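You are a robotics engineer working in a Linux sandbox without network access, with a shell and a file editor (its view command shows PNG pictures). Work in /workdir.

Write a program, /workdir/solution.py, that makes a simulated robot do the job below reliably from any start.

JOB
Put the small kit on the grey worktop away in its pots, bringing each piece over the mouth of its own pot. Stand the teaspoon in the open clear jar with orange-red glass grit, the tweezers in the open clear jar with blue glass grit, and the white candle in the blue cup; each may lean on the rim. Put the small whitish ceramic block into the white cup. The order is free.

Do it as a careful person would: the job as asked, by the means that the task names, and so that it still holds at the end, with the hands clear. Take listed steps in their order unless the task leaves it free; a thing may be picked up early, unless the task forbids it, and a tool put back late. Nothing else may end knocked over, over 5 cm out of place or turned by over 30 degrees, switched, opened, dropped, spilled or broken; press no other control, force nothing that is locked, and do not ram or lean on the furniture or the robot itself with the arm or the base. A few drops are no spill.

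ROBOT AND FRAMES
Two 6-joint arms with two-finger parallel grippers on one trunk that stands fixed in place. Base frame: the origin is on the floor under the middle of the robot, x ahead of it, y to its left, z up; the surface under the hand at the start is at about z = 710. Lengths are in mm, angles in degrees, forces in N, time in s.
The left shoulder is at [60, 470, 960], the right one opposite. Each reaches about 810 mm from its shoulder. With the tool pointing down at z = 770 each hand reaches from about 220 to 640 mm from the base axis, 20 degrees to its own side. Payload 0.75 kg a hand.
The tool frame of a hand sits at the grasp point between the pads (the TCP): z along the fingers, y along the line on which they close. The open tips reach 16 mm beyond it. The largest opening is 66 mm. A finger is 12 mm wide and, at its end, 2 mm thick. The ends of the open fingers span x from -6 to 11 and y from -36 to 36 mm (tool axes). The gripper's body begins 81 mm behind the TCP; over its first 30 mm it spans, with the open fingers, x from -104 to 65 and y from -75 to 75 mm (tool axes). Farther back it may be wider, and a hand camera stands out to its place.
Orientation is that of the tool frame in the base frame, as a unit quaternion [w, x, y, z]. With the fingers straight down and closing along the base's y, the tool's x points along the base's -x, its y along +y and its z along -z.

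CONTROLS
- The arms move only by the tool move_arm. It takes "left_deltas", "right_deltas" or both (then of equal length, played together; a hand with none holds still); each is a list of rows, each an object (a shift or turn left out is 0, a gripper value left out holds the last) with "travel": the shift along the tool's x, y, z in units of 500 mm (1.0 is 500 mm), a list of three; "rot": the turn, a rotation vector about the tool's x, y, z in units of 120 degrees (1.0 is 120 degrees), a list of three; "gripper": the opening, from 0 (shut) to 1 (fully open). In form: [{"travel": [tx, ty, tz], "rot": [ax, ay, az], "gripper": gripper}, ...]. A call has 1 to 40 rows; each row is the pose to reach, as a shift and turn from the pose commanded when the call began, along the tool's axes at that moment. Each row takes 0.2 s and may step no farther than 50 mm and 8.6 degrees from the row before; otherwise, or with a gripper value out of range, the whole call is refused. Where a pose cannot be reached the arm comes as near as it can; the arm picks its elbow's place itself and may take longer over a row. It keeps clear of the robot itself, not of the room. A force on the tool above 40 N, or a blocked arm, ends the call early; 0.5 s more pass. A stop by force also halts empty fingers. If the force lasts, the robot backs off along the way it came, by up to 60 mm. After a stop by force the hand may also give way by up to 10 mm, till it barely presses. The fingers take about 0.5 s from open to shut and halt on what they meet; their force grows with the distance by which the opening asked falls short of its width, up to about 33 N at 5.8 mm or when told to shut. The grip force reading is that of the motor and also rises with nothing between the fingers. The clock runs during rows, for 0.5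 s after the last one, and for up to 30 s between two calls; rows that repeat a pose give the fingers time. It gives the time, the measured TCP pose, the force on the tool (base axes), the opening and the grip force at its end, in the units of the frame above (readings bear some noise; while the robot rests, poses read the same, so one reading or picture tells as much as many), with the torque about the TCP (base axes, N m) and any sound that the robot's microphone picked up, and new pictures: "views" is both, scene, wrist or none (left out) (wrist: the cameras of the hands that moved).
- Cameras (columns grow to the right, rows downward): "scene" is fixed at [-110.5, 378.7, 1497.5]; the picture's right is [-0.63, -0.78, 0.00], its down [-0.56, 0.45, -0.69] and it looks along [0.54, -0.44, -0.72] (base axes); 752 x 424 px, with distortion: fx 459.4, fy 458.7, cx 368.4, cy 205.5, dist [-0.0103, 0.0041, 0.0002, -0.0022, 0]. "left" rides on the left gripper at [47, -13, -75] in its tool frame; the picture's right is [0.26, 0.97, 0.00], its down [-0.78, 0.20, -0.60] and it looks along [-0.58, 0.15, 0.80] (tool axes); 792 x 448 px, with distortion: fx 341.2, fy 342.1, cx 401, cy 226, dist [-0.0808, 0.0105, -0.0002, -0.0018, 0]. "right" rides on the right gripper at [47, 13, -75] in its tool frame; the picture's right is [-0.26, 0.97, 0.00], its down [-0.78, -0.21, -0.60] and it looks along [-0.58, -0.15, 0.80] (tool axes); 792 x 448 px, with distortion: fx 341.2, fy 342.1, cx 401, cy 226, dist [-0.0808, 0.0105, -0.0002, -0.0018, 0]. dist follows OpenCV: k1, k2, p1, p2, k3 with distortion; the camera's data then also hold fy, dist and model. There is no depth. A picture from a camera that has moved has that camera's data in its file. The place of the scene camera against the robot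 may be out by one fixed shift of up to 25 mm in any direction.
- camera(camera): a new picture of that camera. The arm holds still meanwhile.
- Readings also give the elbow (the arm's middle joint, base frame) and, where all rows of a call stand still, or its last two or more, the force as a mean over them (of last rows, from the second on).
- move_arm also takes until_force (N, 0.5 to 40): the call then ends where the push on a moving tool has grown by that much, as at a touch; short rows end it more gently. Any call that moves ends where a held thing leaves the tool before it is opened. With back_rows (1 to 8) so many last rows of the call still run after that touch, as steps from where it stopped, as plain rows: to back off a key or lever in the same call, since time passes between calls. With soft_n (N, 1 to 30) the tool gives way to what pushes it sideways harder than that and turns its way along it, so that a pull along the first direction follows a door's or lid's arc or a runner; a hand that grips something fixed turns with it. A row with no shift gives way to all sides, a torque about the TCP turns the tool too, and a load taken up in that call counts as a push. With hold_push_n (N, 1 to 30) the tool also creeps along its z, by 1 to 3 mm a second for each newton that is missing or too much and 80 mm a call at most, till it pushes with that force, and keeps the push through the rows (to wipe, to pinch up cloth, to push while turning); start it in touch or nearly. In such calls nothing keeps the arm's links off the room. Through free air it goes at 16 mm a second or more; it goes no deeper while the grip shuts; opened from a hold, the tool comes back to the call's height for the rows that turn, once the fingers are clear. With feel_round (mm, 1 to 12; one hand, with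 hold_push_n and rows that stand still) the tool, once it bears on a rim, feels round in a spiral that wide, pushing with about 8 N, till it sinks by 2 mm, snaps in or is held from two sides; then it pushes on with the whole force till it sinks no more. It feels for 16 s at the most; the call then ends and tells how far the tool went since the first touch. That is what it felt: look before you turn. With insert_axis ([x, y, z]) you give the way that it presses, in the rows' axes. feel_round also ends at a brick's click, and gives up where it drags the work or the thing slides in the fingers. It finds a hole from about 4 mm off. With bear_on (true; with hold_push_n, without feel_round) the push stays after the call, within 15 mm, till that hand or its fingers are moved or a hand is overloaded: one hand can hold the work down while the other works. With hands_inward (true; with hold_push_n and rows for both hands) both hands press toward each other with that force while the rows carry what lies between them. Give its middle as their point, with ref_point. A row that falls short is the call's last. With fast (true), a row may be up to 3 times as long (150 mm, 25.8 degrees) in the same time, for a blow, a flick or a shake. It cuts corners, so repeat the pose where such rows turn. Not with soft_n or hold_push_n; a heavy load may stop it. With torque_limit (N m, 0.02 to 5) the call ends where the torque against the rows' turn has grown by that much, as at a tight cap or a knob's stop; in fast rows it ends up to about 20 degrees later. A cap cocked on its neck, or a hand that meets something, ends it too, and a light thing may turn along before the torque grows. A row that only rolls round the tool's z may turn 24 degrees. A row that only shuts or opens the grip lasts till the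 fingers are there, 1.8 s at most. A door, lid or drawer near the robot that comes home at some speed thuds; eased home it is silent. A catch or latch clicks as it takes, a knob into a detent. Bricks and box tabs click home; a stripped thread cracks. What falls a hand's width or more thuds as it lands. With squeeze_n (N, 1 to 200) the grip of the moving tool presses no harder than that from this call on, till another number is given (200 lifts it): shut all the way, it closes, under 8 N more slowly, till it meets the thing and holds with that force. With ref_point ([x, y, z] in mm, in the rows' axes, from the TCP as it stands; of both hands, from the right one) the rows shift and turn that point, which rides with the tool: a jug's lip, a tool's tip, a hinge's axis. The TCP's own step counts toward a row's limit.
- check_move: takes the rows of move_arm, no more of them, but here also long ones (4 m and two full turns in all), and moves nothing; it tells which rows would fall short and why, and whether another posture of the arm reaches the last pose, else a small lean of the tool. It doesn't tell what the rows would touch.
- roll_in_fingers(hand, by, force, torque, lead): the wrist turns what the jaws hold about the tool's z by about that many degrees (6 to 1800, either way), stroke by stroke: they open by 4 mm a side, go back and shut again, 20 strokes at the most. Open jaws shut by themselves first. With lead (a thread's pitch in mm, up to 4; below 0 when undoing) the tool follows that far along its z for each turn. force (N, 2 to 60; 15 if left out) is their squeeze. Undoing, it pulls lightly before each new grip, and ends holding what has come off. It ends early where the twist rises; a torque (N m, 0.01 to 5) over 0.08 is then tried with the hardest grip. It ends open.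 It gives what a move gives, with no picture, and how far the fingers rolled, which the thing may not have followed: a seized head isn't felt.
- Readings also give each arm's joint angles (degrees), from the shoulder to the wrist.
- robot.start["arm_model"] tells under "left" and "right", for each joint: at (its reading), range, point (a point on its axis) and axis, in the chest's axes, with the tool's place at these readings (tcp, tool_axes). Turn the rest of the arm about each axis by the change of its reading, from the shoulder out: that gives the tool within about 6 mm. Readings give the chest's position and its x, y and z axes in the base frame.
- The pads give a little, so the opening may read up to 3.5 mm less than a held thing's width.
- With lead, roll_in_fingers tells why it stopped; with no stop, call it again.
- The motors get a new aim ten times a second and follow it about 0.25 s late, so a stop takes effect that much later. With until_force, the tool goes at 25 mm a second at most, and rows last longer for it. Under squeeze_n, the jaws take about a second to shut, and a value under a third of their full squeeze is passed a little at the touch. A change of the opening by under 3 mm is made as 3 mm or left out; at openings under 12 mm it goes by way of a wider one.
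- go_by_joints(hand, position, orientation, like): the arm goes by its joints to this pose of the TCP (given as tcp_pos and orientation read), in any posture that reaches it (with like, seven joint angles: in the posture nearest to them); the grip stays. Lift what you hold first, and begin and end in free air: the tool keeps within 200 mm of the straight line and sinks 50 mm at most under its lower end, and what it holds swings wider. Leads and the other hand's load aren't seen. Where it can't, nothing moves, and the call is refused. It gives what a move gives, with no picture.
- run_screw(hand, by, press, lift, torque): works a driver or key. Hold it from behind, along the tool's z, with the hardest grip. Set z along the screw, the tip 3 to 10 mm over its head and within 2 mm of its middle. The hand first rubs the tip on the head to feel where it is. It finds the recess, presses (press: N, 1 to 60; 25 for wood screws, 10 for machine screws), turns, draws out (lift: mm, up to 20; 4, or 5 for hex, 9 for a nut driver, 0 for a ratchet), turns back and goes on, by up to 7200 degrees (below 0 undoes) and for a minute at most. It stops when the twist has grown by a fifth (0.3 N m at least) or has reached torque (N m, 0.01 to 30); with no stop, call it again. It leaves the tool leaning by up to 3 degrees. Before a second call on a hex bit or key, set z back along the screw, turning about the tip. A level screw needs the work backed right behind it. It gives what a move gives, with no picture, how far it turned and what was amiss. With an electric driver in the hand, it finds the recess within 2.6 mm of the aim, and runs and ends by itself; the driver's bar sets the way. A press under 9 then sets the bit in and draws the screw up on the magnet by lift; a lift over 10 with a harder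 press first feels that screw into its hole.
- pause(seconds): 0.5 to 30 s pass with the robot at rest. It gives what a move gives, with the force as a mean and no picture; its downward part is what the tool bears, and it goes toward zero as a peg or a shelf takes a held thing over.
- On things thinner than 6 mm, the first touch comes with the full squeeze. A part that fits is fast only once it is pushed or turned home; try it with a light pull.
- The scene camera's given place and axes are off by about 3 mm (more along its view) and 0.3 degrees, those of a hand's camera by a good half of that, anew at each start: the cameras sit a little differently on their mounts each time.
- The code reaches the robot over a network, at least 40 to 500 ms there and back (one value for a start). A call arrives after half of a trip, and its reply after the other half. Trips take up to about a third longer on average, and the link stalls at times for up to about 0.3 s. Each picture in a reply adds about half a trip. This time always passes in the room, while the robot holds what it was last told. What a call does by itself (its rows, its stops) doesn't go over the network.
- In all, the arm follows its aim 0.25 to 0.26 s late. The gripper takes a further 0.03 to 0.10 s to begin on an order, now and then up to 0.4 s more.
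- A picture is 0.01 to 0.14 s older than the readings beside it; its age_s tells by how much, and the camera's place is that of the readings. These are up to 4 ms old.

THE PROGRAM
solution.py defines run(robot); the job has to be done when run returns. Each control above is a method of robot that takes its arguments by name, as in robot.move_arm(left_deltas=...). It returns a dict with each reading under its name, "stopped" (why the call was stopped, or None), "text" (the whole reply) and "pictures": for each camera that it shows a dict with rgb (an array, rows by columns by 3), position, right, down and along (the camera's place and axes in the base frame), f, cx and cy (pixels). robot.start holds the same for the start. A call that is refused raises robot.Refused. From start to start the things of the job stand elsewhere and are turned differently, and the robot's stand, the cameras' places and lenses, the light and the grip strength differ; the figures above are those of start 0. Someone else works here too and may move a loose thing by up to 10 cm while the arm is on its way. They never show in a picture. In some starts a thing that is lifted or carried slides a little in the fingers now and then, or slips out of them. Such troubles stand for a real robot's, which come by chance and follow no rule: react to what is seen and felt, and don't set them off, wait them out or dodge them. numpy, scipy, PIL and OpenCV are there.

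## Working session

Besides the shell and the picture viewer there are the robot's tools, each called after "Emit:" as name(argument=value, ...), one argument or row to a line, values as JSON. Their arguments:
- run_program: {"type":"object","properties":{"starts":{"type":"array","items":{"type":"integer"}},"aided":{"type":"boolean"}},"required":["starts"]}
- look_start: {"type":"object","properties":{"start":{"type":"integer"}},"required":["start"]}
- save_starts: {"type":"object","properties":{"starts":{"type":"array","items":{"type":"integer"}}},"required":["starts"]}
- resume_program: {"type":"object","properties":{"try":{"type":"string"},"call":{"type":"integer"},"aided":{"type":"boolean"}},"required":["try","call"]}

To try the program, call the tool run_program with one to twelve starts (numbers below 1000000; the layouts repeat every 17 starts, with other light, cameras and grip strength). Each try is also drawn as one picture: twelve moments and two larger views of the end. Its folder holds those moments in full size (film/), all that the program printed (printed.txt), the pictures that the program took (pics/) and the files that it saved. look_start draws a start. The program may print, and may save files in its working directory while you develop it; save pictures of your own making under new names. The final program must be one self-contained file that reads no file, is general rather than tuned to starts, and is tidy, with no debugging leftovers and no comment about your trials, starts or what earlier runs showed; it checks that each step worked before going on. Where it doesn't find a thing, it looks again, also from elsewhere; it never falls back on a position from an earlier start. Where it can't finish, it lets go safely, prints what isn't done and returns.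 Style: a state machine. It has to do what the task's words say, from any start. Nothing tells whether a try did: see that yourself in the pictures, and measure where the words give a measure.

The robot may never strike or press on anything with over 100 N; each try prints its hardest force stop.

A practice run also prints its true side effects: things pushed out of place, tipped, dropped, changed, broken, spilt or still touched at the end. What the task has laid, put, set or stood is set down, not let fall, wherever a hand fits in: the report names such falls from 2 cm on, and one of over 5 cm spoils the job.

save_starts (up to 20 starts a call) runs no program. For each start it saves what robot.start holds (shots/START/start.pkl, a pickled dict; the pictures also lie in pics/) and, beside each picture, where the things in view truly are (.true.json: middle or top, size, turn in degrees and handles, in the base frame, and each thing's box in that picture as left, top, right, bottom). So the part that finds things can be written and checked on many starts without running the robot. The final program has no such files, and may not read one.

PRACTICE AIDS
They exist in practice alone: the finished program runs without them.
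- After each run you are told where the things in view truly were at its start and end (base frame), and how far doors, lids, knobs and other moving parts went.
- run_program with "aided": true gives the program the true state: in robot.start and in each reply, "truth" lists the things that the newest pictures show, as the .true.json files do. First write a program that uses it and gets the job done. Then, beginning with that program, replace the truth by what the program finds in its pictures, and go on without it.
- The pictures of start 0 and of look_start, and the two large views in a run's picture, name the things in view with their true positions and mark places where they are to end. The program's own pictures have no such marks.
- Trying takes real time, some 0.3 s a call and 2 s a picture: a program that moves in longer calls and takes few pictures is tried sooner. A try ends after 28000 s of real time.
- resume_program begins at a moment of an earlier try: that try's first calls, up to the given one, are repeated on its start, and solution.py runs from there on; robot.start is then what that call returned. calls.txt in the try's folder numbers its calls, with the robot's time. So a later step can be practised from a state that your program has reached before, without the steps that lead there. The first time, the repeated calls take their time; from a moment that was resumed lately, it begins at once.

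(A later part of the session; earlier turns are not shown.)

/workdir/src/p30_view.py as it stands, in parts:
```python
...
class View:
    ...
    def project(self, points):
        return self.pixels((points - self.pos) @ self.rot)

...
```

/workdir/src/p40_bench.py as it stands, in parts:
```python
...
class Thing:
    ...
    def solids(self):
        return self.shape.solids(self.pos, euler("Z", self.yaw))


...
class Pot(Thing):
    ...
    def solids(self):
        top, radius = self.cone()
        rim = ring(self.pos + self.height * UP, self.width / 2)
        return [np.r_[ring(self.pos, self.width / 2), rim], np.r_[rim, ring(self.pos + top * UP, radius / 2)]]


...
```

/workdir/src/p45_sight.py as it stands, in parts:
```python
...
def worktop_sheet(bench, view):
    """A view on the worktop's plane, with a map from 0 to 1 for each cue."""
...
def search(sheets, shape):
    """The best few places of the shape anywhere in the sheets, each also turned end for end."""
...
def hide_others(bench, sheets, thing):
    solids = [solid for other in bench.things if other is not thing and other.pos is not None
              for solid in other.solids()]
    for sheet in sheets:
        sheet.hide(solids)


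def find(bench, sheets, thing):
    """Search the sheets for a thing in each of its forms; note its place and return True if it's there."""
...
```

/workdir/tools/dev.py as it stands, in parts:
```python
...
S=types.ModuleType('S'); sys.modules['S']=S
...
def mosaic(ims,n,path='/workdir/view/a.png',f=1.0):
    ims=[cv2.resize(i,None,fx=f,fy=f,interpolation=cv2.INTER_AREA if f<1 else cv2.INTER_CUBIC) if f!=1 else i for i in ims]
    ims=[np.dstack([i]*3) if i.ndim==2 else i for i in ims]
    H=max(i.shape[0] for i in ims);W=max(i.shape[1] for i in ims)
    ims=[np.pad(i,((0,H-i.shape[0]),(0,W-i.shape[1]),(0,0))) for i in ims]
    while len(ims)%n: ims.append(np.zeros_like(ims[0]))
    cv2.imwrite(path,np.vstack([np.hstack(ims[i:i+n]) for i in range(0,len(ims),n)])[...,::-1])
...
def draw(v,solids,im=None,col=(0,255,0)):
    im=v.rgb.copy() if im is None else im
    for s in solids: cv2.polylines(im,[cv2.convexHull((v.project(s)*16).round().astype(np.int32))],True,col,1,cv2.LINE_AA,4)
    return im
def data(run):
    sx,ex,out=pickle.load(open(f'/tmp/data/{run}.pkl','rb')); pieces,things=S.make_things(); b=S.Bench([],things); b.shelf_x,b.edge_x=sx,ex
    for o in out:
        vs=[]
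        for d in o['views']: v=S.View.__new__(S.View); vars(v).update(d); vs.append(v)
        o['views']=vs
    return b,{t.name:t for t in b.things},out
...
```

```bash
cd /workdir && cat src/p60_job.py; cat src/dev_log.py; cat build.py
```

```text
# ------------------------------------------------------------------ the job

WORKTOP_SPOTS = [(300, 340, 1100, -15, -17, 0), (340, 340, 1100, -15, -2, 0), (370, 340, 1100, -15, 12, 0),
                 (370, 120, 1080, -15, 6, 0), (330, 120, 1080, -15, -7, 0), (290, 130, 1060, -15, -16, 0)]
SHELF_SPOTS = [(330, 250, 980, 0, 10, 0), (320, 20, 990, -10, 15, 0), (330, 400, 960, -30, 10, 0),
               (350, 250, 940, 30, 20, 0), (350, 100, 940, -50, 25, 0), (350, 200, 940, -20, 30, -90),
               (350, 200, 940, -20, 30, 90), (380, 230, 940, -35, 75, 150), (380, 100, 940, -25, 70, 170),
               (380, 310, 950, 0, 65, 170)]
ELSEWHERE = np.array([(0, 0, 0, 0, 0, 0), (-20, -80, -50, 15, 0, 0), (0, 90, -40, -15, 4, 0)])

State = Enum("State", "SURVEY SEARCH CHOOSE APPROACH GRASP LAY WATCH CARRY LOWER RELEASE CHECK RECOVER FINISH DONE")


class Job:
    """The state machine. Each state is the method of its name, which returns the next state."""

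    TRIES, TROUBLES = 7, 20

    def __init__(self, robot):
        self.robot = robot
        self.arms = [Arm(robot, "left"), Arm(robot, "right")]
        for arm, partner in zip(self.arms, self.arms[::-1]):
            arm.partner, arm.home = partner, arm.posture(*WORKTOP_SPOTS[0])
            arm.camera = View(arm, robot.start["pictures"][arm.name])
        self.pieces, things = make_things()
        self.pots = [piece.pot for piece in self.pieces]
        self.bench = Bench(self.arms, things)
        self.piece = self.picking = self.placing = self.empty_pot = self.failed = None
        self.searches = self.troubles = self.slide = 0
        self.done, self.poor_views, self.doubts = [], [], []

    def run(self):
        state = State.SURVEY
        while state is not State.DONE:
            note("STATE", state.name, self.piece.name if self.piece else "")  #dev
            try:
                state = getattr(self, state.name.lower())()
            except Trouble as trouble:
                note("TROUBLE", trouble)  #dev
                print(f"{state.name.lower()}: {trouble}")
                self.failed, self.troubles = state, self.troubles + 1
                state = State.RECOVER if self.troubles < self.TROUBLES else State.FINISH

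    # looking round

    def tour(self, spots, opening, offset):
        """Pictures from these spots, by one hand after the other; spots without room are left out."""
        views = []
        for arm in self.arms:
            park(self.bench, arm.partner)
            park(self.bench, arm)
            arm.grip(opening)
            for spot in spots + offset:
                try:
                    travel(self.bench, arm, arm.posture(*spot))
                except Stopped:
                    raise
                except Trouble:
                    continue
                views.append(arm.look())
            park(self.bench, arm)
        return views

    def locate(self, views):
        """Find afresh all that isn't seen to be put away. A piece on the worktop is not in its pot."""
        sheets = [worktop_sheet(self.bench, view) for view in views]
        for thing in self.bench.things:
            if thing in self.done:
                continue
            if not find(self.bench, sheets, thing):
                thing.pos = None
            elif thing in self.pieces:
                thing.pot.content = None
        self.searches += 1

    def survey(self):
        for arm in self.arms[::-1]:
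            arm.swing(arm.home)
        views = [arm.camera for arm in self.arms]
        for offset in ELSEWHERE:
            views += self.tour(SHELF_SPOTS, FULL_OPENING, offset / 3)
            worktop = self.tour(WORKTOP_SPOTS, 0, offset)
            views += worktop
            try:
                find_furniture(self.bench, calibrate(self.arms, views), worktop)
            except Trouble as trouble:
                print(f"survey: {trouble}")
                continue
            EXTRA["cal"] = [np.r_[arm.zero, arm.mount, arm.shift] for arm in self.arms], self.bench.shelf_x, self.bench.edge_x  #dev
            self.locate(worktop)
            return State.CHOOSE
        return State.FINISH

    def search(self):
        self.locate(self.tour(WORKTOP_SPOTS, 0, ELSEWHERE[self.searches % len(ELSEWHERE)]))
        return State.CHOOSE

    def choose(self):
        """Take the first piece that no other piece is in the way of; with none, look round again."""
        waiting = [piece for piece in self.pieces if piece.pot.content is None and piece.tries < self.TRIES]
        cleared = self.bench.with_only(self.pots)
        self.piece, self.picking = None, Plan()
        for piece in waiting:
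            if piece.pos is None or piece.pot.pos is None:
                continue
            plan = plan_grip(self.bench, piece)
            hindered = plan.merit < GOOD_MERIT and plan_grip(cleared, piece).merit >= plan.merit + 3
            if not hindered or plan.merit > self.picking.merit:
                self.piece, self.picking = piece, plan
            if not hindered:
                break
        if self.piece is None:
            return State.SEARCH if self.searches < (len(ELSEWHERE) if waiting else 1) else State.FINISH
        note("plan", self.piece.name, self.picking.arm.name, self.picking.grip, self.picking.merit, self.picking.shifting)  #dev
        self.searches = 0
        return State.APPROACH

    # picking up

    def approach(self):
        """Come down round the piece, and see at each stage that it and its neighbours are in place."""
        bench, piece, arm = self.bench, self.piece, self.picking.arm
        park(bench, arm.partner)
        arm.grip(self.picking.grip[OPENING])
        travel(bench, arm, self.picking.postures[0])
        for height, tolerance in ((HOVER, 13), (32, 10), (5, 7)):
            pos, rot, _, _ = grasp_poses(piece, self.picking.grip)
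            arm.glide(pos + height * UP, rot)
            sheet = worktop_sheet(bench, arm.look())
            note("at", height, arm.pos - pos - height * UP, true_state(self.robot, piece))  #dev
            for pot in self.pots:
                if height == HOVER and pot.pos is not None:
                    recheck(bench, sheet, pot, piece.name)
            sighting = recheck(bench, sheet, piece, height)
            if sighting and sighting.contrast > 0.55:
                piece.put(sighting.place, lengthwise=height == HOVER or piece.standing)
            if norm(grasp_poses(piece, self.picking.grip)[0] - pos) > tolerance:
                raise Moved(f"the {piece.name} is not where it was")
        return State.GRASP

    def grasp(self):
        """Grip and lift. A grip that fails is less favoured from then on."""
        piece, arm, grip = self.piece, self.picking.arm, self.picking.grip
        pos, rot, _, _ = grasp_poses(piece, grip)
        if piece.standing:
            arm.settle(pos, rot)
        else:
            arm.touch_down(pos, rot)
            if grip[LEAN]:
                arm.grip(grip[OPENING] - 9)
                arm.touch_down(pos, rot, 2.5)
        try:
            arm.grip(0)
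        except Stopped:
            arm.grip(0)
        note("shut", arm.opening, arm.pos - pos, np.array(self.robot.last[arm.name + "_ft_force"]))  #dev
        if not piece.girth[0] < arm.opening < piece.girth[1]:
            for table in (piece.grips, piece.shifts):
                table[table[:, REACH] == grip[REACH], PENALTY] += 3
            raise Trouble(f"the fingers shut to {arm.opening:.0f} mm on the {piece.name}")
        arm.hold, piece.pos = hold_for(piece, grip), None
        self.poor_views, self.doubts = [], []
        arm.glide(pos + HOVER * UP, rot)
        rise(self.bench, arm)
        return State.LAY if self.picking.shifting else State.WATCH

    def lay(self):
        """Lay the piece on a free spot, where it can be gripped well."""
        piece, arm = self.piece, self.picking.arm
        park(self.bench, arm.partner)
        laying, middle, yaw = plan_lay(self.bench, arm, piece, self.picking.grip)
        travel(self.bench, arm, laying.postures[0])
        pos, rot, _, _ = grasp_poses(piece, self.picking.grip, middle, yaw)
        arm.glide(pos + 12 * UP, rot)
        arm.touch_down(pos, rot, -7.0, 0.0)
        self.let_go(arm, self.picking.grip[OPENING])
        piece.put(np.r_[middle[:2], yaw])
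        piece.shifted += 1
        rise(self.bench, arm)
        return State.CHOOSE if self.picking.shifting else State.SEARCH

    def let_go(self, arm, opening):
        arm.hold = None
        arm.grip(opening)
        self.robot.pause(seconds=1.0)

    # putting away

    def pot_in_place(self, view):
        """Whether the pot is seen where it stood. Once two views doubt that, its place is sought in them."""
        pot, sheet = self.piece.pot, worktop_sheet(self.bench, view)
        try:
            recheck(self.bench, sheet, pot, ("watch", len(self.doubts)))
        except Moved:
            self.doubts.append(sheet)
            self.poor_views.append(view.pos)
            if len(self.doubts) == 2:
                if not find(self.bench, self.doubts, pot):
                    raise
                self.doubts, self.poor_views = [], []
                self.piece.tries += 1
            return False
        self.doubts = []
        return True

    def watch(self):
        """Post the other hand where it sees the pot, and take a picture of the pot while it is empty."""
        bench, arm = self.bench, self.picking.arm
        self.placing = plan_place(bench, arm, arm.hold, arm.q)
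        note("placing", self.placing.merit, self.placing.postures[0])  #dev
        if self.placing.merit == -np.inf or self.piece.tries >= self.TRIES:
            raise Trouble(f"the {self.piece.name} can't be brought to its pot")
        arm.partner.grip(FULL_OPENING)
        for q in plan_watch(bench, self.placing, self.piece, self.poor_views)[:12]:
            try:
                travel(bench, arm.partner, q)
            except Stopped:
                raise
            except Trouble:
                continue
            self.empty_pot = arm.partner.look()
            return State.CARRY if self.pot_in_place(self.empty_pot) else State.WATCH
        raise Trouble(f"no view of the {self.piece.pot.name}")

    def watch_again(self):
        self.piece.tries += 1
        rise(self.bench, self.picking.arm)
        park(self.bench, self.picking.arm)
        return State.WATCH

    def measure_swing(self, view):
        """How far the piece has turned in the fingers, from the other hand's view; None if it isn't made out."""
        arm, hold = self.picking.arm, self.picking.arm.hold
        normal = unit(arm.rot[:, 1] * [1, 1, 0])
        sheet = change_sheet(self.empty_pot, view, arm.pos + arm.rot @ hold.points().mean(0), normal, self.piece)
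        swing, slide, _, contrast, seen = fit_upright(sheet, self.piece.shape, arm.pos + arm.rot @ hold.pos,
                                                      arm.rot @ hold.rot, arm.pos + arm.rot @ hold.pivot, (70, 48, 4))
        note("hold", arm.opening, arm.pos + arm.rot @ hold.foot - self.piece.pot.pos, true_state(self.robot, self.piece))  #dev
        if contrast < 0.3 or seen < 0.5:
            return None
        self.slide = slide
        return swing * normal @ arm.rot

    def carry(self):
        """Bring the piece upright over the pot's mouth, and correct for how it sits in the fingers."""
        bench, piece, arm = self.bench, self.piece, self.picking.arm
        travel(bench, arm, self.placing.postures[0])
        self.slide = 0.0
        for _ in range(4):
            arm.settle(*arm.pose_at(self.placing.postures[0]))
            view = arm.partner.look()
            if not looks_unmoved(self.empty_pot, view, piece.pot):
                return self.watch_again()
            swing = np.zeros(3) if piece.standing else self.measure_swing(view)
            if swing is None and not self.poor_views:
                self.poor_views.append(view.pos)
                return self.watch_again()
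            if swing is None or norm(swing) < min(6.5, np.degrees(12 / norm(arm.hold.foot))):
                return State.LOWER
            arm.hold = arm.hold.swung(turn_matrix(swing))
            self.placing = plan_place(bench, arm, arm.hold, arm.q, bearing(arm.rot[:, 1]) + np.array([-90.0]))
            if self.placing.merit == -np.inf:
                return self.watch_again()
        raise Trouble(f"the {piece.name} doesn't come to rest over its pot")

    def lower(self):
        """Down to the mouth and, if the pot is still there, on till the piece stands on its floor."""
        piece, pot, arm = self.piece, self.piece.pot, self.picking.arm
        pos, rot = arm.pose_at(self.placing.postures[-1])
        reserve = 12 + np.clip(self.slide, 0, 12)
        for height in (pot.height - pot.floor - piece.drop + reserve, reserve):
            arm.glide(pos + height * UP, rot, 5.0)
            if not looks_unmoved(self.empty_pot, arm.partner.look(), pot):
                return self.watch_again()
        way = arm.solve(pos - np.arange(0.0, 22.0)[:, None] * UP, rot, np.sign(arm.q[4]))
        room = self.bench.clearance(arm, way, piece.gape, ignore=[pot] if piece.standing else []) > 4
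        arm.touch_down(pos, rot, 4 - reserve, np.cumprod(room & (arm.leeway(way) > 0)).sum())
        note("down", arm.pos - pos, true_state(self.robot, self.piece))  #dev
        return State.RELEASE

    def release(self):
        arm = self.picking.arm
        self.let_go(arm, self.piece.gape)
        self.piece.pot.content = self.piece
        arm.glide(*arm.pose_at(self.placing.postures[0]), 6.0)
        return State.CHECK

    def check(self):
        """See that the piece has stayed in its pot; if it isn't seen there, look round."""
        piece, pot, arm = self.piece, self.piece.pot, self.picking.arm
        rise(self.bench, arm)
        park(self.bench, arm)
        view = arm.partner.look()
        park(self.bench, arm.partner)
        foot = pot.pos + pot.floor * UP
        sheet = change_sheet(self.empty_pot, view, foot + piece.span / 2 * UP,
                             unit((view.pos - foot) * [1, 1, 0]), piece)
        if piece.standing:
            mouth = ring(foot + piece.span * UP, piece.width / 2)
            contrast = sheet.sample(sheet.cues["pale"], mouth[None]).mean()
        else:
            hold = hold_for(piece, self.picking.grip)
            pos, rot = hold.upright(foot, bearing(arm.pose_at(self.placing.postures[0])[1][:, 1]) - 90)
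            contrast = fit_upright(sheet, piece.shape, pos + rot @ hold.pos, rot @ hold.rot, foot, (36, 6, 20))[3]
        note("check", float(contrast), true_state(self.robot, piece))  #dev
        if contrast < 0.3:
            return State.SEARCH
        self.done.append(piece)
        return State.CHOOSE

    # trouble, and the end

    def recover(self):
        """Set down what is still held, get the hands clear and look round again."""
        if self.bench.edge_x is None:
            return State.SURVEY if self.troubles < 3 else State.FINISH
        if self.piece:
            piece, arm = self.piece, self.picking.arm
            piece.tries += 1
            if not arm.empty and self.failed not in (State.LAY, State.RECOVER):
                rise(self.bench, arm)
                self.picking.shifting = False
                return State.LAY
            over_pot = (self.failed in (State.CARRY, State.LOWER)
                        and norm((arm.pos - piece.pot.pos)[:2]) < piece.pot.width / 2)
            self.set_down(arm)
            if over_pot:
                piece.pot.content = piece
                return State.CHECK
        for arm in self.arms:
            rise(self.bench, arm)
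        return State.SEARCH

    def set_down(self, arm):
        """Let go of whatever is in the fingers, as low as it goes at this spot."""
        if not arm.empty:
            line = arm.pos - np.arange(0.0, 400.0, 6.0)[:, None] * UP
            way = arm.solve(line, arm.rot, np.sign(arm.q[4]))
            room = (arm.leeway(way) > 0) & (self.bench.clearance(arm, way, arm.opening, arm.hold) > 3)
            arm.follow(way[np.cumprod(room) > 0])
        self.let_go(arm, self.picking.grip[OPENING])

    def finish(self):
        for arm in self.arms:
            try:
                if arm.hold:
                    self.set_down(arm)
                rise(self.bench, arm)
                park(self.bench, arm)
            except Trouble as trouble:
                print(f"finish: {trouble}")
        for piece in self.pieces:
            if piece.pot.content is None:
                print(f"Not done: the {piece.name} is not in the {piece.pot.name}.")
            elif piece not in self.done:
                print(f"Not confirmed: the {piece.name} was not seen in the {piece.pot.name}.")
        return State.DONE


def run(robot):
    Job(robot).run()


# ------------------------------------------------------------------ development logger
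import pickle as _pickle, traceback as _tb, time as _time
DEVLOG = []
NOTES = []
def note(*a):
    NOTES.append(f"[{len(DEVLOG)-1}] " + " ".join(np.array2string(x, precision=1, suppress_small=True) if isinstance(x, np.ndarray) else (f"{x:.2f}" if isinstance(x, float) else str(x)) for x in a))
def _pack(r):
    r = dict(r)
    r.pop("text", None) if not r.get("stopped") else None
    r["pictures"] = {c: dict(p, rgb=cv2.imencode(".png", p["rgb"])[1]) for c, p in r.get("pictures", {}).items()}
    return r
def true_state(robot, piece):
    key = {"candle": "spare candle", "block": "tall kiln post"}.get(piece.name, piece.name)
    for t in robot.last.get("truth") or []:
        if t["name"] == key:
            return f"TRUE {t.get('centre')} yaw {t.get('yaw')} tilt {t.get('tilt')} z {t.get('foot_top_z')}"
    return ""
class _Spy:
    def __init__(self, robot):
        self._r = robot; self.start = robot.start; self.Refused = robot.Refused; self.last = robot.start
        DEVLOG.append(("start", {}, _pack(robot.start)))
    def __getattr__(self, name):
        def call(**k):
            try:
                r = getattr(self._r, name)(**k)
            except self._r.Refused as e:
                note("REFUSED", name, str(e)[:200]); raise
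            DEVLOG.append((name, k, _pack(r))); self.last = r
            if r.get("stopped"): note("STOPPED", name, r["stopped"])
            return r
        return call
_run = run
EXTRA = {}
def run(robot):
    try:
        _run(_Spy(robot))
    except Exception:
        note(_tb.format_exc()); print("EXC", _tb.format_exc()[-200:])
    finally:
        _pickle.dump(DEVLOG, open("log.pkl", "wb"))
        _pickle.dump(EXTRA, open("extra.pkl", "wb"))
        open("notes.txt", "w").write("\n".join(NOTES) + "\n")
#!/usr/bin/env python3
"""build.py final | dev | <experiment file>"""
import sys,glob,re
mode=sys.argv[1]
parts=sorted(glob.glob('/workdir/src/p*.py'))
s=''.join(open(p).read() for p in parts)
if mode=='final':
    s=''.join(l for l in s.splitlines(True) if '#dev' not in l)
else:
    if mode!='dev': s+='\n\n'+open(mode).read()
    s+=open('/workdir/src/dev_log.py').read()
open('/workdir/solution.py','w').write(s.rstrip()+'\n')
```

```bash
cd /workdir && cat tools/findtest.py tools/plantest.py; sed -n 1,200p tools/dev.py; ls /tmp/data; cat tools/n.sh
```

```text
"""global search on every stored sweep"""
import sys,time,copy; sys.path.insert(0,'/workdir/tools')
from dev import *
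for run in (sys.argv[1:] or dataruns()):
    b,T,out=data(run)
    for o in [o for o in out if o['kind']=='sweep'][:2]:
        t0=time.time(); sh=[S.worktop_sheet(b,v) for v in o['views']]; N=[]; S.note=lambda *a:N.append(a); L=[]
        for t in b.things: t.pos=None
        for t in b.things:
            ok=S.find(b,sh,t); tr=o["T"].get(t.name); p,s=N[-1][3:5] if ok else (0,[0,0,0])
            on=tr is not None and (tr[3]<722 or isinstance(t,S.Pot) or t.name=='block' and tr[3]<737)
            if ok and on:
                ey=S.wrap(p[2]-tr[2],t.shape.turn) if t.shape.turn else 0; e=np.hypot(*(p[:2]-tr[:2]))
                L.append(f'{t.name[-9:]} {e:.0f}/{ey:.0f} c{s[1]:.1f}'+(' !!!!' if e>12 or abs(ey)>5 else ''))
            else: L.append(f'{t.name[-9:]} '+('absent' if not on else 'MISSED')+f' c{s[1]:.1f} s{s[2]:.1f}'+(' GHOST!!!!' if ok else ''))
        if run.startswith('008'):
            for t in b.things[4:]:
                c=copy.copy(t)
                if S.find(b,sh,c): L.append('GHOST '+t.name)
        print(run,o['i'],' | '.join(L),round(time.time()-t0),flush=True)
import sys; sys.path.insert(0,'/workdir/tools')
from dev import *
import time
def setup(s):
    rob=Rob(); rob.start=pickle.load(open(f'/workdir/shots/{s}/start.pkl','rb')); J=S.Job(rob); b=J.bench
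    for a in J.arms: a.q=a.home; a.pos,a.rot=a.pose_at(a.q)
    T=truth_of(s)
    for t in b.things:
        if t.name in T: t.put(np.r_[T[t.name]['c'][:2],T[t.name]['yaw']+(90 if t.name=='candle' else 0)])
        else: t.pos=np.array({12:[530,200,710.],13:[498,106,710.]}[s])
    b.shelf_x=T['candle']['c'][0]+297; b.edge_x=b.shelf_x-375
    for a in J.arms: a.follow=lambda path,a=a:len(path) and put(a,path[-1])
    return J
def put(a,q): a.q=q; a.pos,a.rot=a.pose_at(q)
N=[]
S.note=lambda *a:N.append(a)
def go(b,a,q):
    N.clear(); r=S.route(b,a,q); put(a,q); w=N[-1][2] if N else None
    return str(len(r))+('' if w is None or w[1]>0 else '*' if w[0]>10 else '**')
def play(J,verbose=True):
    b=J.bench; out=[]
    for _ in range(9):
        if J.choose().name!='APPROACH': break
        p,pl=J.piece,J.picking; a=pl.arm; o=p.name[:4]+f" {a.name[0]}{pl.grip[:6].astype(int)} {pl.merit:.0f}"
        try:
            go(b,a.partner,a.partner.home); a.opening=pl.grip[5]; R=[go(b,a,pl.postures[0])]; a.hold=S.hold_for(p,pl.grip); p.pos=None; a.opening=10; S.rise(b,a)
            if pl.shifting:
                la,m,y=S.plan_lay(b,a,p,pl.grip); R+=[go(b,a,la.postures[0])]; p.put(np.r_[m[:2],y]); p.shifted+=1; a.hold=None; o+=f" SHIFT->{m[:2].astype(int)} {y:.0f}"
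            else:
                pc=S.plan_place(b,a,a.hold,a.q); W=S.plan_watch(b,pc,p,[]); o+=f" w{len(W)}"
                R+=[go(b,a.partner,W[0]),go(b,a,pc.postures[0])]; a.hold=None; p.pot.content=p; a.opening=p.gape; S.rise(b,a); R+=[go(b,a,a.home),go(b,a.partner,a.partner.home)]
            o+=' '+''.join(R)
        except (S.Trouble,IndexError) as t: o+=f' !!{t}'; out.append(o); break
        out.append(' '.join(o.split()))
    return ' | '.join(out)+(' LEFT' if any(p.pot.content is None for p in J.pieces) else '')
if __name__=='__main__':
  for s in map(int,sys.argv[1:]):
    t0=time.time(); print(s,play(setup(s)),round(time.time()-t0,1),flush=True)
import sys,glob,pickle,json,types,numpy as np,cv2
np.set_printoptions(suppress=True,linewidth=200,precision=1)
S=types.ModuleType('S'); sys.modules['S']=S
S.note=lambda *a:None; S.EXTRA={}
exec(compile(''.join(open(p).read() for p in sorted(glob.glob('/workdir/src/p*.py'))),'sol','exec'),S.__dict__)
def unpack(r):
    r=dict(r); r['pictures']={c:dict(p,rgb=cv2.imdecode(p['rgb'],1)) for c,p in r.get('pictures',{}).items()}; return r
def load(run): return [(n,k,unpack(r)) for n,k,r in pickle.load(open(f'/workdir/runs/{run}/log.pkl','rb'))]
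class Rob: pass
def views(log,ncal=22,cache=None):
    rob=Rob(); rob.start=log[0][2]; arms=[S.Arm(rob,h) for h in('left','right')]; arms[0].partner,arms[1].partner=arms[1],arms[0]
    def gen():
        for i,(n,k,r) in enumerate(log):
            for a in arms:
                if a.name+'_joint angles' in r: a.read(r)
            for a in arms:
                if a.name in r['pictures']:
                    v=S.View(a,r['pictures'][a.name]); v.i=i; v.truth=r.get('truth'); v.reply=r; yield v
    return arms,gen()
def survey(run,ncal=22):
    log=load(run); arms,g=views(log); V=[v for _,v in zip(range(ncal),g)]
    pts=S.calibrate(arms,V); return log,arms,V,pts,g
def truth_of(s):
    T={}
    for c in ['scene','left','right']:
        for t in json.load(open(f'/workdir/shots/{s%17}/pics/000_{c}.true.json'))['things']: T[(t['name'],tuple(t.get('centre',t.get('top'))))]=t
    return name_truth(T.values())
def name_truth(L):
    o={}
    for t in L:
        n=t['name']; c=np.array(t.get('centre',t.get('top')))
        k={'teaspoon':'teaspoon','tweezers':'tweezers','spare candle':'candle','tall kiln post':'block','jar use orange':'jar with orange-red grit','jar use blue':'jar with blue grit','cup':'blue cup'}.get(n)
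        if k: o[k]=dict(t,c=c)
    for t in L:
        if t['name']=='mixing cup':
            c=np.array(t['centre'])
            if 'blue cup' in o: o['blue cup' if np.linalg.norm(o['blue cup']['c'][:2]-c[:2])<20 else 'white cup']=dict(t,c=c)
            else: o['blue cup' if c[1]>100 else 'white cup']=dict(t,c=c)
    return o
def mosaic(ims,n,path='/workdir/view/a.png',f=1.0):
    ims=[cv2.resize(i,None,fx=f,fy=f,interpolation=cv2.INTER_AREA if f<1 else cv2.INTER_CUBIC) if f!=1 else i for i in ims]
    ims=[np.dstack([i]*3) if i.ndim==2 else i for i in ims]
    H=max(i.shape[0] for i in ims);W=max(i.shape[1] for i in ims)
    ims=[np.pad(i,((0,H-i.shape[0]),(0,W-i.shape[1]),(0,0))) for i in ims]
    while len(ims)%n: ims.append(np.zeros_like(ims[0]))
    cv2.imwrite(path,np.vstack([np.hstack(ims[i:i+n]) for i in range(0,len(ims),n)])[...,::-1])
def poly(im,v,P,col=(0,255,0),closed=True): cv2.polylines(im,[(v.project(np.array(P,float))*16).round().astype(np.int32)],closed,col,1,cv2.LINE_AA,4)
def overlay(v,T):
    im=v.rgb.copy(); im[v.free==0]=im[v.free==0]//2+np.array([40,0,0],np.uint8)
    for k,t in T.items():
        b=np.r_[t['c'][:2],710.]
        if ((b-v.pos)@v.rot)[2]<60: continue
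        if 'cup' in k: poly(im,v,S.ring(b+[0,0,56],37))
        elif 'jar' in k: poly(im,v,S.ring(b+[0,0,114],29)); poly(im,v,S.ring(b,33))
        elif k=='block': poly(im,v,b+[0,0,50]+S.heading(t['yaw']+45+np.arange(4)*90.)*18.4)
        else:
            d=S.heading(t['yaw']+(90 if k=='candle' else 0))*max(t['size'])/2; poly(im,v,[t['c']-d,t['c']+d],closed=False)
    return im
import os
def cal(run,n=34):
    """log, arms, survey views, rest generator, with cached calibration"""
    log=load(run); arms,g=views(log); V=[v for _,v in zip(range(n),g)]
    f=f'/workdir/runs/{run}/cal.pkl'
    if os.path.exists(f):
        z,P,pts=pickle.load(open(f,'rb'))
        for a,e in zip(arms,z): a.set_errors(e)
        for v,(p,r) in zip(V,P): v.pos,v.rot=p,r; v.mask_robot()
    else:
        pts=S.calibrate(arms,V); pickle.dump(([np.r_[a.zero,a.mount,a.shift] for a in arms],[(v.pos,v.rot) for v in V],pts),open(f,'wb'))
    return log,arms,V,pts,g
def start_of(run): return int(run.split('start')[1])
R8=['008_start%d'%s for s in (2,9,11,14,15,16,24)]
def replay(run):
    """log, arms and all views of a full run, with that run's own calibration"""
    log=load(run); X=pickle.load(open(f'/workdir/runs/{run}/extra.pkl','rb')); arms,g=views(log)
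    for a,e in zip(arms,X['cal'][0]): a.set_errors(e)
    V={v.i:v for v in g if v.i>0}
    pieces,things=S.make_things(); b=S.Bench(arms,things); b.shelf_x,b.edge_x=X['cal'][1:]
    return log,arms,V,b,{t.name:t for t in b.things}
def draw(v,solids,im=None,col=(0,255,0)):
    im=v.rgb.copy() if im is None else im
    for s in solids: cv2.polylines(im,[cv2.convexHull((v.project(s)*16).round().astype(np.int32))],True,col,1,cv2.LINE_AA,4)
    return im
def data(run):
    sx,ex,out=pickle.load(open(f'/tmp/data/{run}.pkl','rb')); pieces,things=S.make_things(); b=S.Bench([],things); b.shelf_x,b.edge_x=sx,ex
    for o in out:
        vs=[]
        for d in o['views']: v=S.View.__new__(S.View); vars(v).update(d); vs.append(v)
        o['views']=vs
    return b,{t.name:t for t in b.things},out
def dataruns(): return sorted(f[:-4] for f in os.listdir('/tmp/data'))
008_start11.pkl
008_start14.pkl
008_start15.pkl
008_start16.pkl
008_start2.pkl
008_start24.pkl
008_start9.pkl
009_start0.pkl
009_start1.pkl
010_start0.pkl
010_start1.pkl
011_start3.pkl
011_start4.pkl
011_start5.pkl
012_start9.pkl
013_start0.pkl
013_start1.pkl
013_start14.pkl
013_start2.pkl
013_start3.pkl
013_start6.pkl
#!/bin/bash
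# condensed notes of a run
grep -v "touch\|STATE \(GRASP\|RELEASE\|CHOOSE\|APPROACH\|WATCH\|LOWER\|CARRY\|CHECK\)\| at \|route\|find \(jar\|blue\|white\)" /workdir/runs/$1/notes.txt | awk '!(/recheck/ && !/DOUBT/ && !/watch/)' | tr -s ' ' | cut -c1-150
```

```bash
cd /workdir && export OMP_NUM_THREADS=1 && (timeout 560 python3 tools/findtest.py 013_start3 011_start3 013_start0 013_start1 013_start14 013_start2 013_start6 012_start9 011_start4 011_start5 > /tmp/ft1.txt 2>&1 &) ; timeout 560 python3 tools/findtest.py 008_start11 008_start14 008_start15 008_start16 008_start2 008_start24 008_start9 009_start0 009_start1 010_start0 010_start1 > /tmp/ft2.txt 2>&1; sleep 5; cat /tmp/ft1.txt /tmp/ft2.txt | cut -c1-260
```

```text
013_start3 98 -red grit 2/0 c9.2 | blue grit 4/0 c8.5 | blue cup 2/0 c9.0 | white cup 5/0 c7.5 | candle 2/0 c9.3 | block 4/0 c9.2 | tweezers 1/1 c8.5 | teaspoon 2/1 c8.0 37
013_start3 141 -red grit 2/0 c9.1 | blue grit 4/0 c8.5 | blue cup 2/0 c8.9 | white cup 3/0 c7.8 | candle 2/0 c9.2 | block 4/1 c9.0 | tweezers 1/0 c8.8 | teaspoon 3/1 c7.9 36
011_start3 98 -red grit 2/0 c9.1 | blue grit 4/0 c8.4 | blue cup 2/0 c9.0 | white cup 3/0 c7.7 | candle 3/0 c9.4 | block 4/0 c9.4 | tweezers 2/0 c8.6 | teaspoon 4/1 c7.7 37
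011_start3 185 -red grit 2/0 c9.1 | blue grit 4/0 c8.4 | blue cup 3/0 c8.8 | white cup 2/0 c7.7 | candle 3/0 c9.4 | block 5/2 c9.5 | tweezers absent c7.5 s4.4 GHOST!!!! | teaspoon MISSED c0.0 s0.0 36
013_start0 98 -red grit 4/0 c7.5 | blue grit 5/0 c9.8 | blue cup 6/0 c8.8 | white cup 4/0 c9.6 | candle 5/0 c9.2 | block 4/3 c8.9 | tweezers 5/1 c8.7 | teaspoon 3/1 c8.7 39
013_start0 195 -red grit 5/0 c7.5 | blue grit 6/0 c9.6 | blue cup 6/0 c8.8 | white cup 4/0 c9.5 | candle 5/0 c9.2 | block 4/4 c8.8 | tweezers absent c0.0 s0.0 | teaspoon 2/1 c8.6 36
013_start1 98 -red grit 3/0 c9.2 | blue grit 2/0 c9.5 | blue cup 2/0 c9.5 | white cup 4/0 c8.5 | candle 2/1 c9.3 | block 2/-4 c9.4 | tweezers 2/1 c8.8 | teaspoon 4/1 c8.2 38
013_start1 199 -red grit 3/0 c9.1 | blue grit 2/0 c9.0 | blue cup 2/0 c9.1 | white cup 4/0 c8.4 | candle 2/1 c9.4 | block 3/-4 c9.5 | tweezers absent c0.0 s0.0 | teaspoon 3/2 c8.3 34
013_start14 98 -red grit 8/0 c6.2 | blue grit 6/0 c7.9 | blue cup 6/0 c8.8 | white cup 9/0 c8.3 | candle 4/1 c9.2 | block 6/-1 c9.3 | tweezers 6/0 c8.3 | teaspoon 7/2 c8.5 38
013_start14 221 -red grit 8/0 c6.3 | blue grit 6/0 c7.8 | blue cup 6/0 c8.6 | white cup 9/0 c8.0 | candle 4/1 c9.2 | block 7/-0 c9.3 | tweezers absent c0.0 s0.0 | teaspoon 6/2 c8.4 37
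013_start2 98 -red grit 5/0 c8.9 | blue grit 6/0 c9.4 | blue cup 5/0 c9.4 | white cup 6/0 c8.6 | candle 4/-0 c9.2 | block 6/1 c9.0 | tweezers 5/0 c8.8 | teaspoon 6/1 c7.8 36
013_start2 140 -red grit 5/0 c8.9 | blue grit 6/0 c9.3 | blue cup 5/0 c9.3 | white cup 6/0 c8.5 | candle 4/0 c9.2 | block 6/1 c9.2 | tweezers 6/-0 c7.6 | teaspoon 6/1 c7.9 36
013_start6 98 -red grit 6/0 c7.0 | blue grit 6/0 c8.8 | blue cup 8/0 c9.4 | white cup 4/0 c8.9 | candle 6/0 c9.3 | block 6/-4 c9.3 | tweezers 4/-2 c7.5 | teaspoon 4/-0 c7.5 35
013_start6 213 -red grit 6/0 c6.8 | blue grit 6/0 c8.3 | blue cup 8/0 c9.5 | white cup 4/0 c8.7 | candle 6/0 c9.4 | block 6/-5 c9.2 | tweezers absent c0.0 s0.0 | teaspoon 5/2 c8.4 34
012_start9 98 -red grit 10/0 c6.4 | blue grit 10/0 c6.8 | blue cup 8/0 c9.4 | white cup 12/0 c7.7 !!!! | candle 10/0 c9.4 | block 12/1 c9.1 | tweezers 8/1 c7.9 | teaspoon 12/0 c8.5 34
008_start11 98 -red grit 3/0 c9.1 | blue grit 3/0 c7.3 | blue cup 4/0 c8.7 | white cup 4/0 c9.4 | candle 5/-0 c9.4 | block 1/1 c9.4 | tweezers 5/-1 c9.0 | teaspoon 4/-0 c8.2 65
008_start14 98 -red grit 8/0 c6.3 | blue grit 6/0 c7.9 | blue cup 6/0 c8.7 | white cup 9/0 c8.6 | candle 4/1 c9.4 | block 7/4 c9.3 | tweezers 7/-0 c8.4 | teaspoon 8/1 c8.6 62
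008_start15 98 -red grit 3/0 c6.6 | blue grit 4/0 c7.3 | blue cup 7/0 c9.2 | white cup 3/0 c9.0 | candle 5/0 c9.3 | block 3/-2 c9.2 | tweezers 4/1 c8.0 | teaspoon 3/1 c8.7 64
008_start16 98 -red grit 3/0 c8.2 | blue grit 4/0 c6.6 | blue cup 4/0 c9.3 | white cup 5/0 c8.0 | candle 2/-0 c9.6 | block 5/2 c9.1 | tweezers 4/1 c8.4 | teaspoon 4/-0 c8.1 64
008_start2 98 -red grit 5/0 c8.6 | blue grit 5/0 c9.3 | blue cup 5/0 c9.4 | white cup 6/0 c8.5 | candle 4/0 c9.1 | block 6/1 c8.1 | tweezers 4/0 c8.8 | teaspoon 6/1 c7.7 59
008_start24 98 -red grit 2/0 c7.1 | blue grit 4/0 c8.2 | blue cup 7/0 c9.3 | white cup 1/0 c7.7 | candle 4/1 c9.3 | block 3/-1 c8.6 | tweezers 5/1 c8.6 | teaspoon 4/0 c8.2 71
008_start9 98 -red grit 10/0 c6.4 | blue grit 11/0 c6.8 | blue cup 9/0 c9.3 | white cup 12/0 c7.7 !!!! | candle 10/0 c9.3 | block 11/2 c9.1 | tweezers 9/1 c7.9 | teaspoon 12/0 c8.6 66
009_start0 98 -red grit 6/0 c7.2 | blue grit 5/0 c9.8 | blue cup 6/0 c8.8 | white cup 4/0 c9.5 | candle 4/0 c9.2 | block 4/2 c8.9 | tweezers 4/1 c8.7 | teaspoon 3/1 c8.7 35
009_start0 148 -red grit 5/0 c7.2 | blue grit 5/0 c9.8 | blue cup 6/0 c8.8 | white cup 5/0 c9.5 | candle 5/0 c9.1 | block 4/1 c9.0 | tweezers 4/1 c8.7 | teaspoon 3/1 c8.7 35
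009_start1 98 -red grit 3/0 c9.0 | blue grit 2/0 c9.5 | blue cup 1/0 c9.5 | white cup 4/0 c8.7 | candle 2/0 c9.1 | block 2/-6 c9.6 !!!! | tweezers 1/1 c8.8 | teaspoon 4/2 c8.0 36
```

```bash
cd /workdir && export OMP_NUM_THREADS=1 && cat > /tmp/g.py <<'E'
import sys; sys.path.insert(0,'/workdir/tools')
from dev import *
b,T,out=data('011_start3')
o=[o for o in out if o['kind']=='sweep'][1]
print(o['i'],o['T'])
sh=[S.worktop_sheet(b,v) for v in o['views']]
N=[]; S.note=lambda *a:N.append(a)
for t in b.things[:6]: S.find(b,sh,t)
for n in ('tweezers','teaspoon'):
    t=T[n]; S.hide_others(b,sh,t)
    for s in S.search(sh,t.shape): print(n,s.place,round(s.score,2),round(s.contrast,2),round(s.seen,2))
S.find(b,sh,T['tweezers'])
ims=[]
for v in o['views']:
    im=draw(v,T['tweezers'].solids())
    c=v.project(T['tweezers'].pos)
    if 0<c[0]<792 and 0<c[1]<448:
        x,y=int(np.clip(c[0]-130,0,792-260)),int(np.clip(c[1]-100,0,448-200)); ims.append(np.hstack([v.rgb[y:y+200,x:x+260],im[y:y+200,x:x+260]]))
mosaic(ims,2,f=1.5)
E
python3 /tmp/g.py
```

```text
185 {'teaspoon': array([ 320.,   34., -168.,  717.,   18.]), 'jar with orange-red grit': array([540.,  41., 122., 714.,   0.]), 'tweezers': array([502., 210.,  10., 792.,  99.]), 'jar with blue grit': array([513., 214.,  46., 714.,   0.]), 'candle': array([353., 380.,   0., 719.,  90.]), 'block': array([ 471., -221.,   23.,  735.,    0.]), 'blue cup': array([518., 388., -25., 714.,   0.]), 'white cup': array([ 502., -130.,  144.,  738.,    0.])}
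tweezers [313.8  35.3   6.4] -0.4 0.75 4.43
tweezers [308.3  34.7 182.2] -4.04 0.32 5.05
tweezers [283.8  28.8  13.2] -0.84 0.55 3.39
tweezers [281.3  28.7 190.9] -3.8 0.28 4.13
tweezers [333.   37.3 188.7] -4.41 0.36 6.06
tweezers [328.5  36.1 369.2] -2.33 0.54 5.17
tweezers [344.2 373.1  -5.3] 0.03 0.49 1.69
tweezers [343.5 382.4 178.8] 0.17 -0.08 0.01
teaspoon [316.9  33.2 189.9] -0.31 0.77 4.97
teaspoon [315.1  35.  366.2] -1.68 0.5 5.26
teaspoon [315.1  35.    6.3] -1.68 0.5 5.26
teaspoon [316.7  33.1 189.9] -0.31 0.77 4.96
teaspoon [288.4  32.  190.3] -0.73 0.57 3.38
teaspoon [288.7  33.1 362.8] -1.8 0.43 4.27
teaspoon [319.   33.2 190.3] -0.51 0.76 5.12
teaspoon [319.   34.8 366.5] -2.32 0.46 5.43
```

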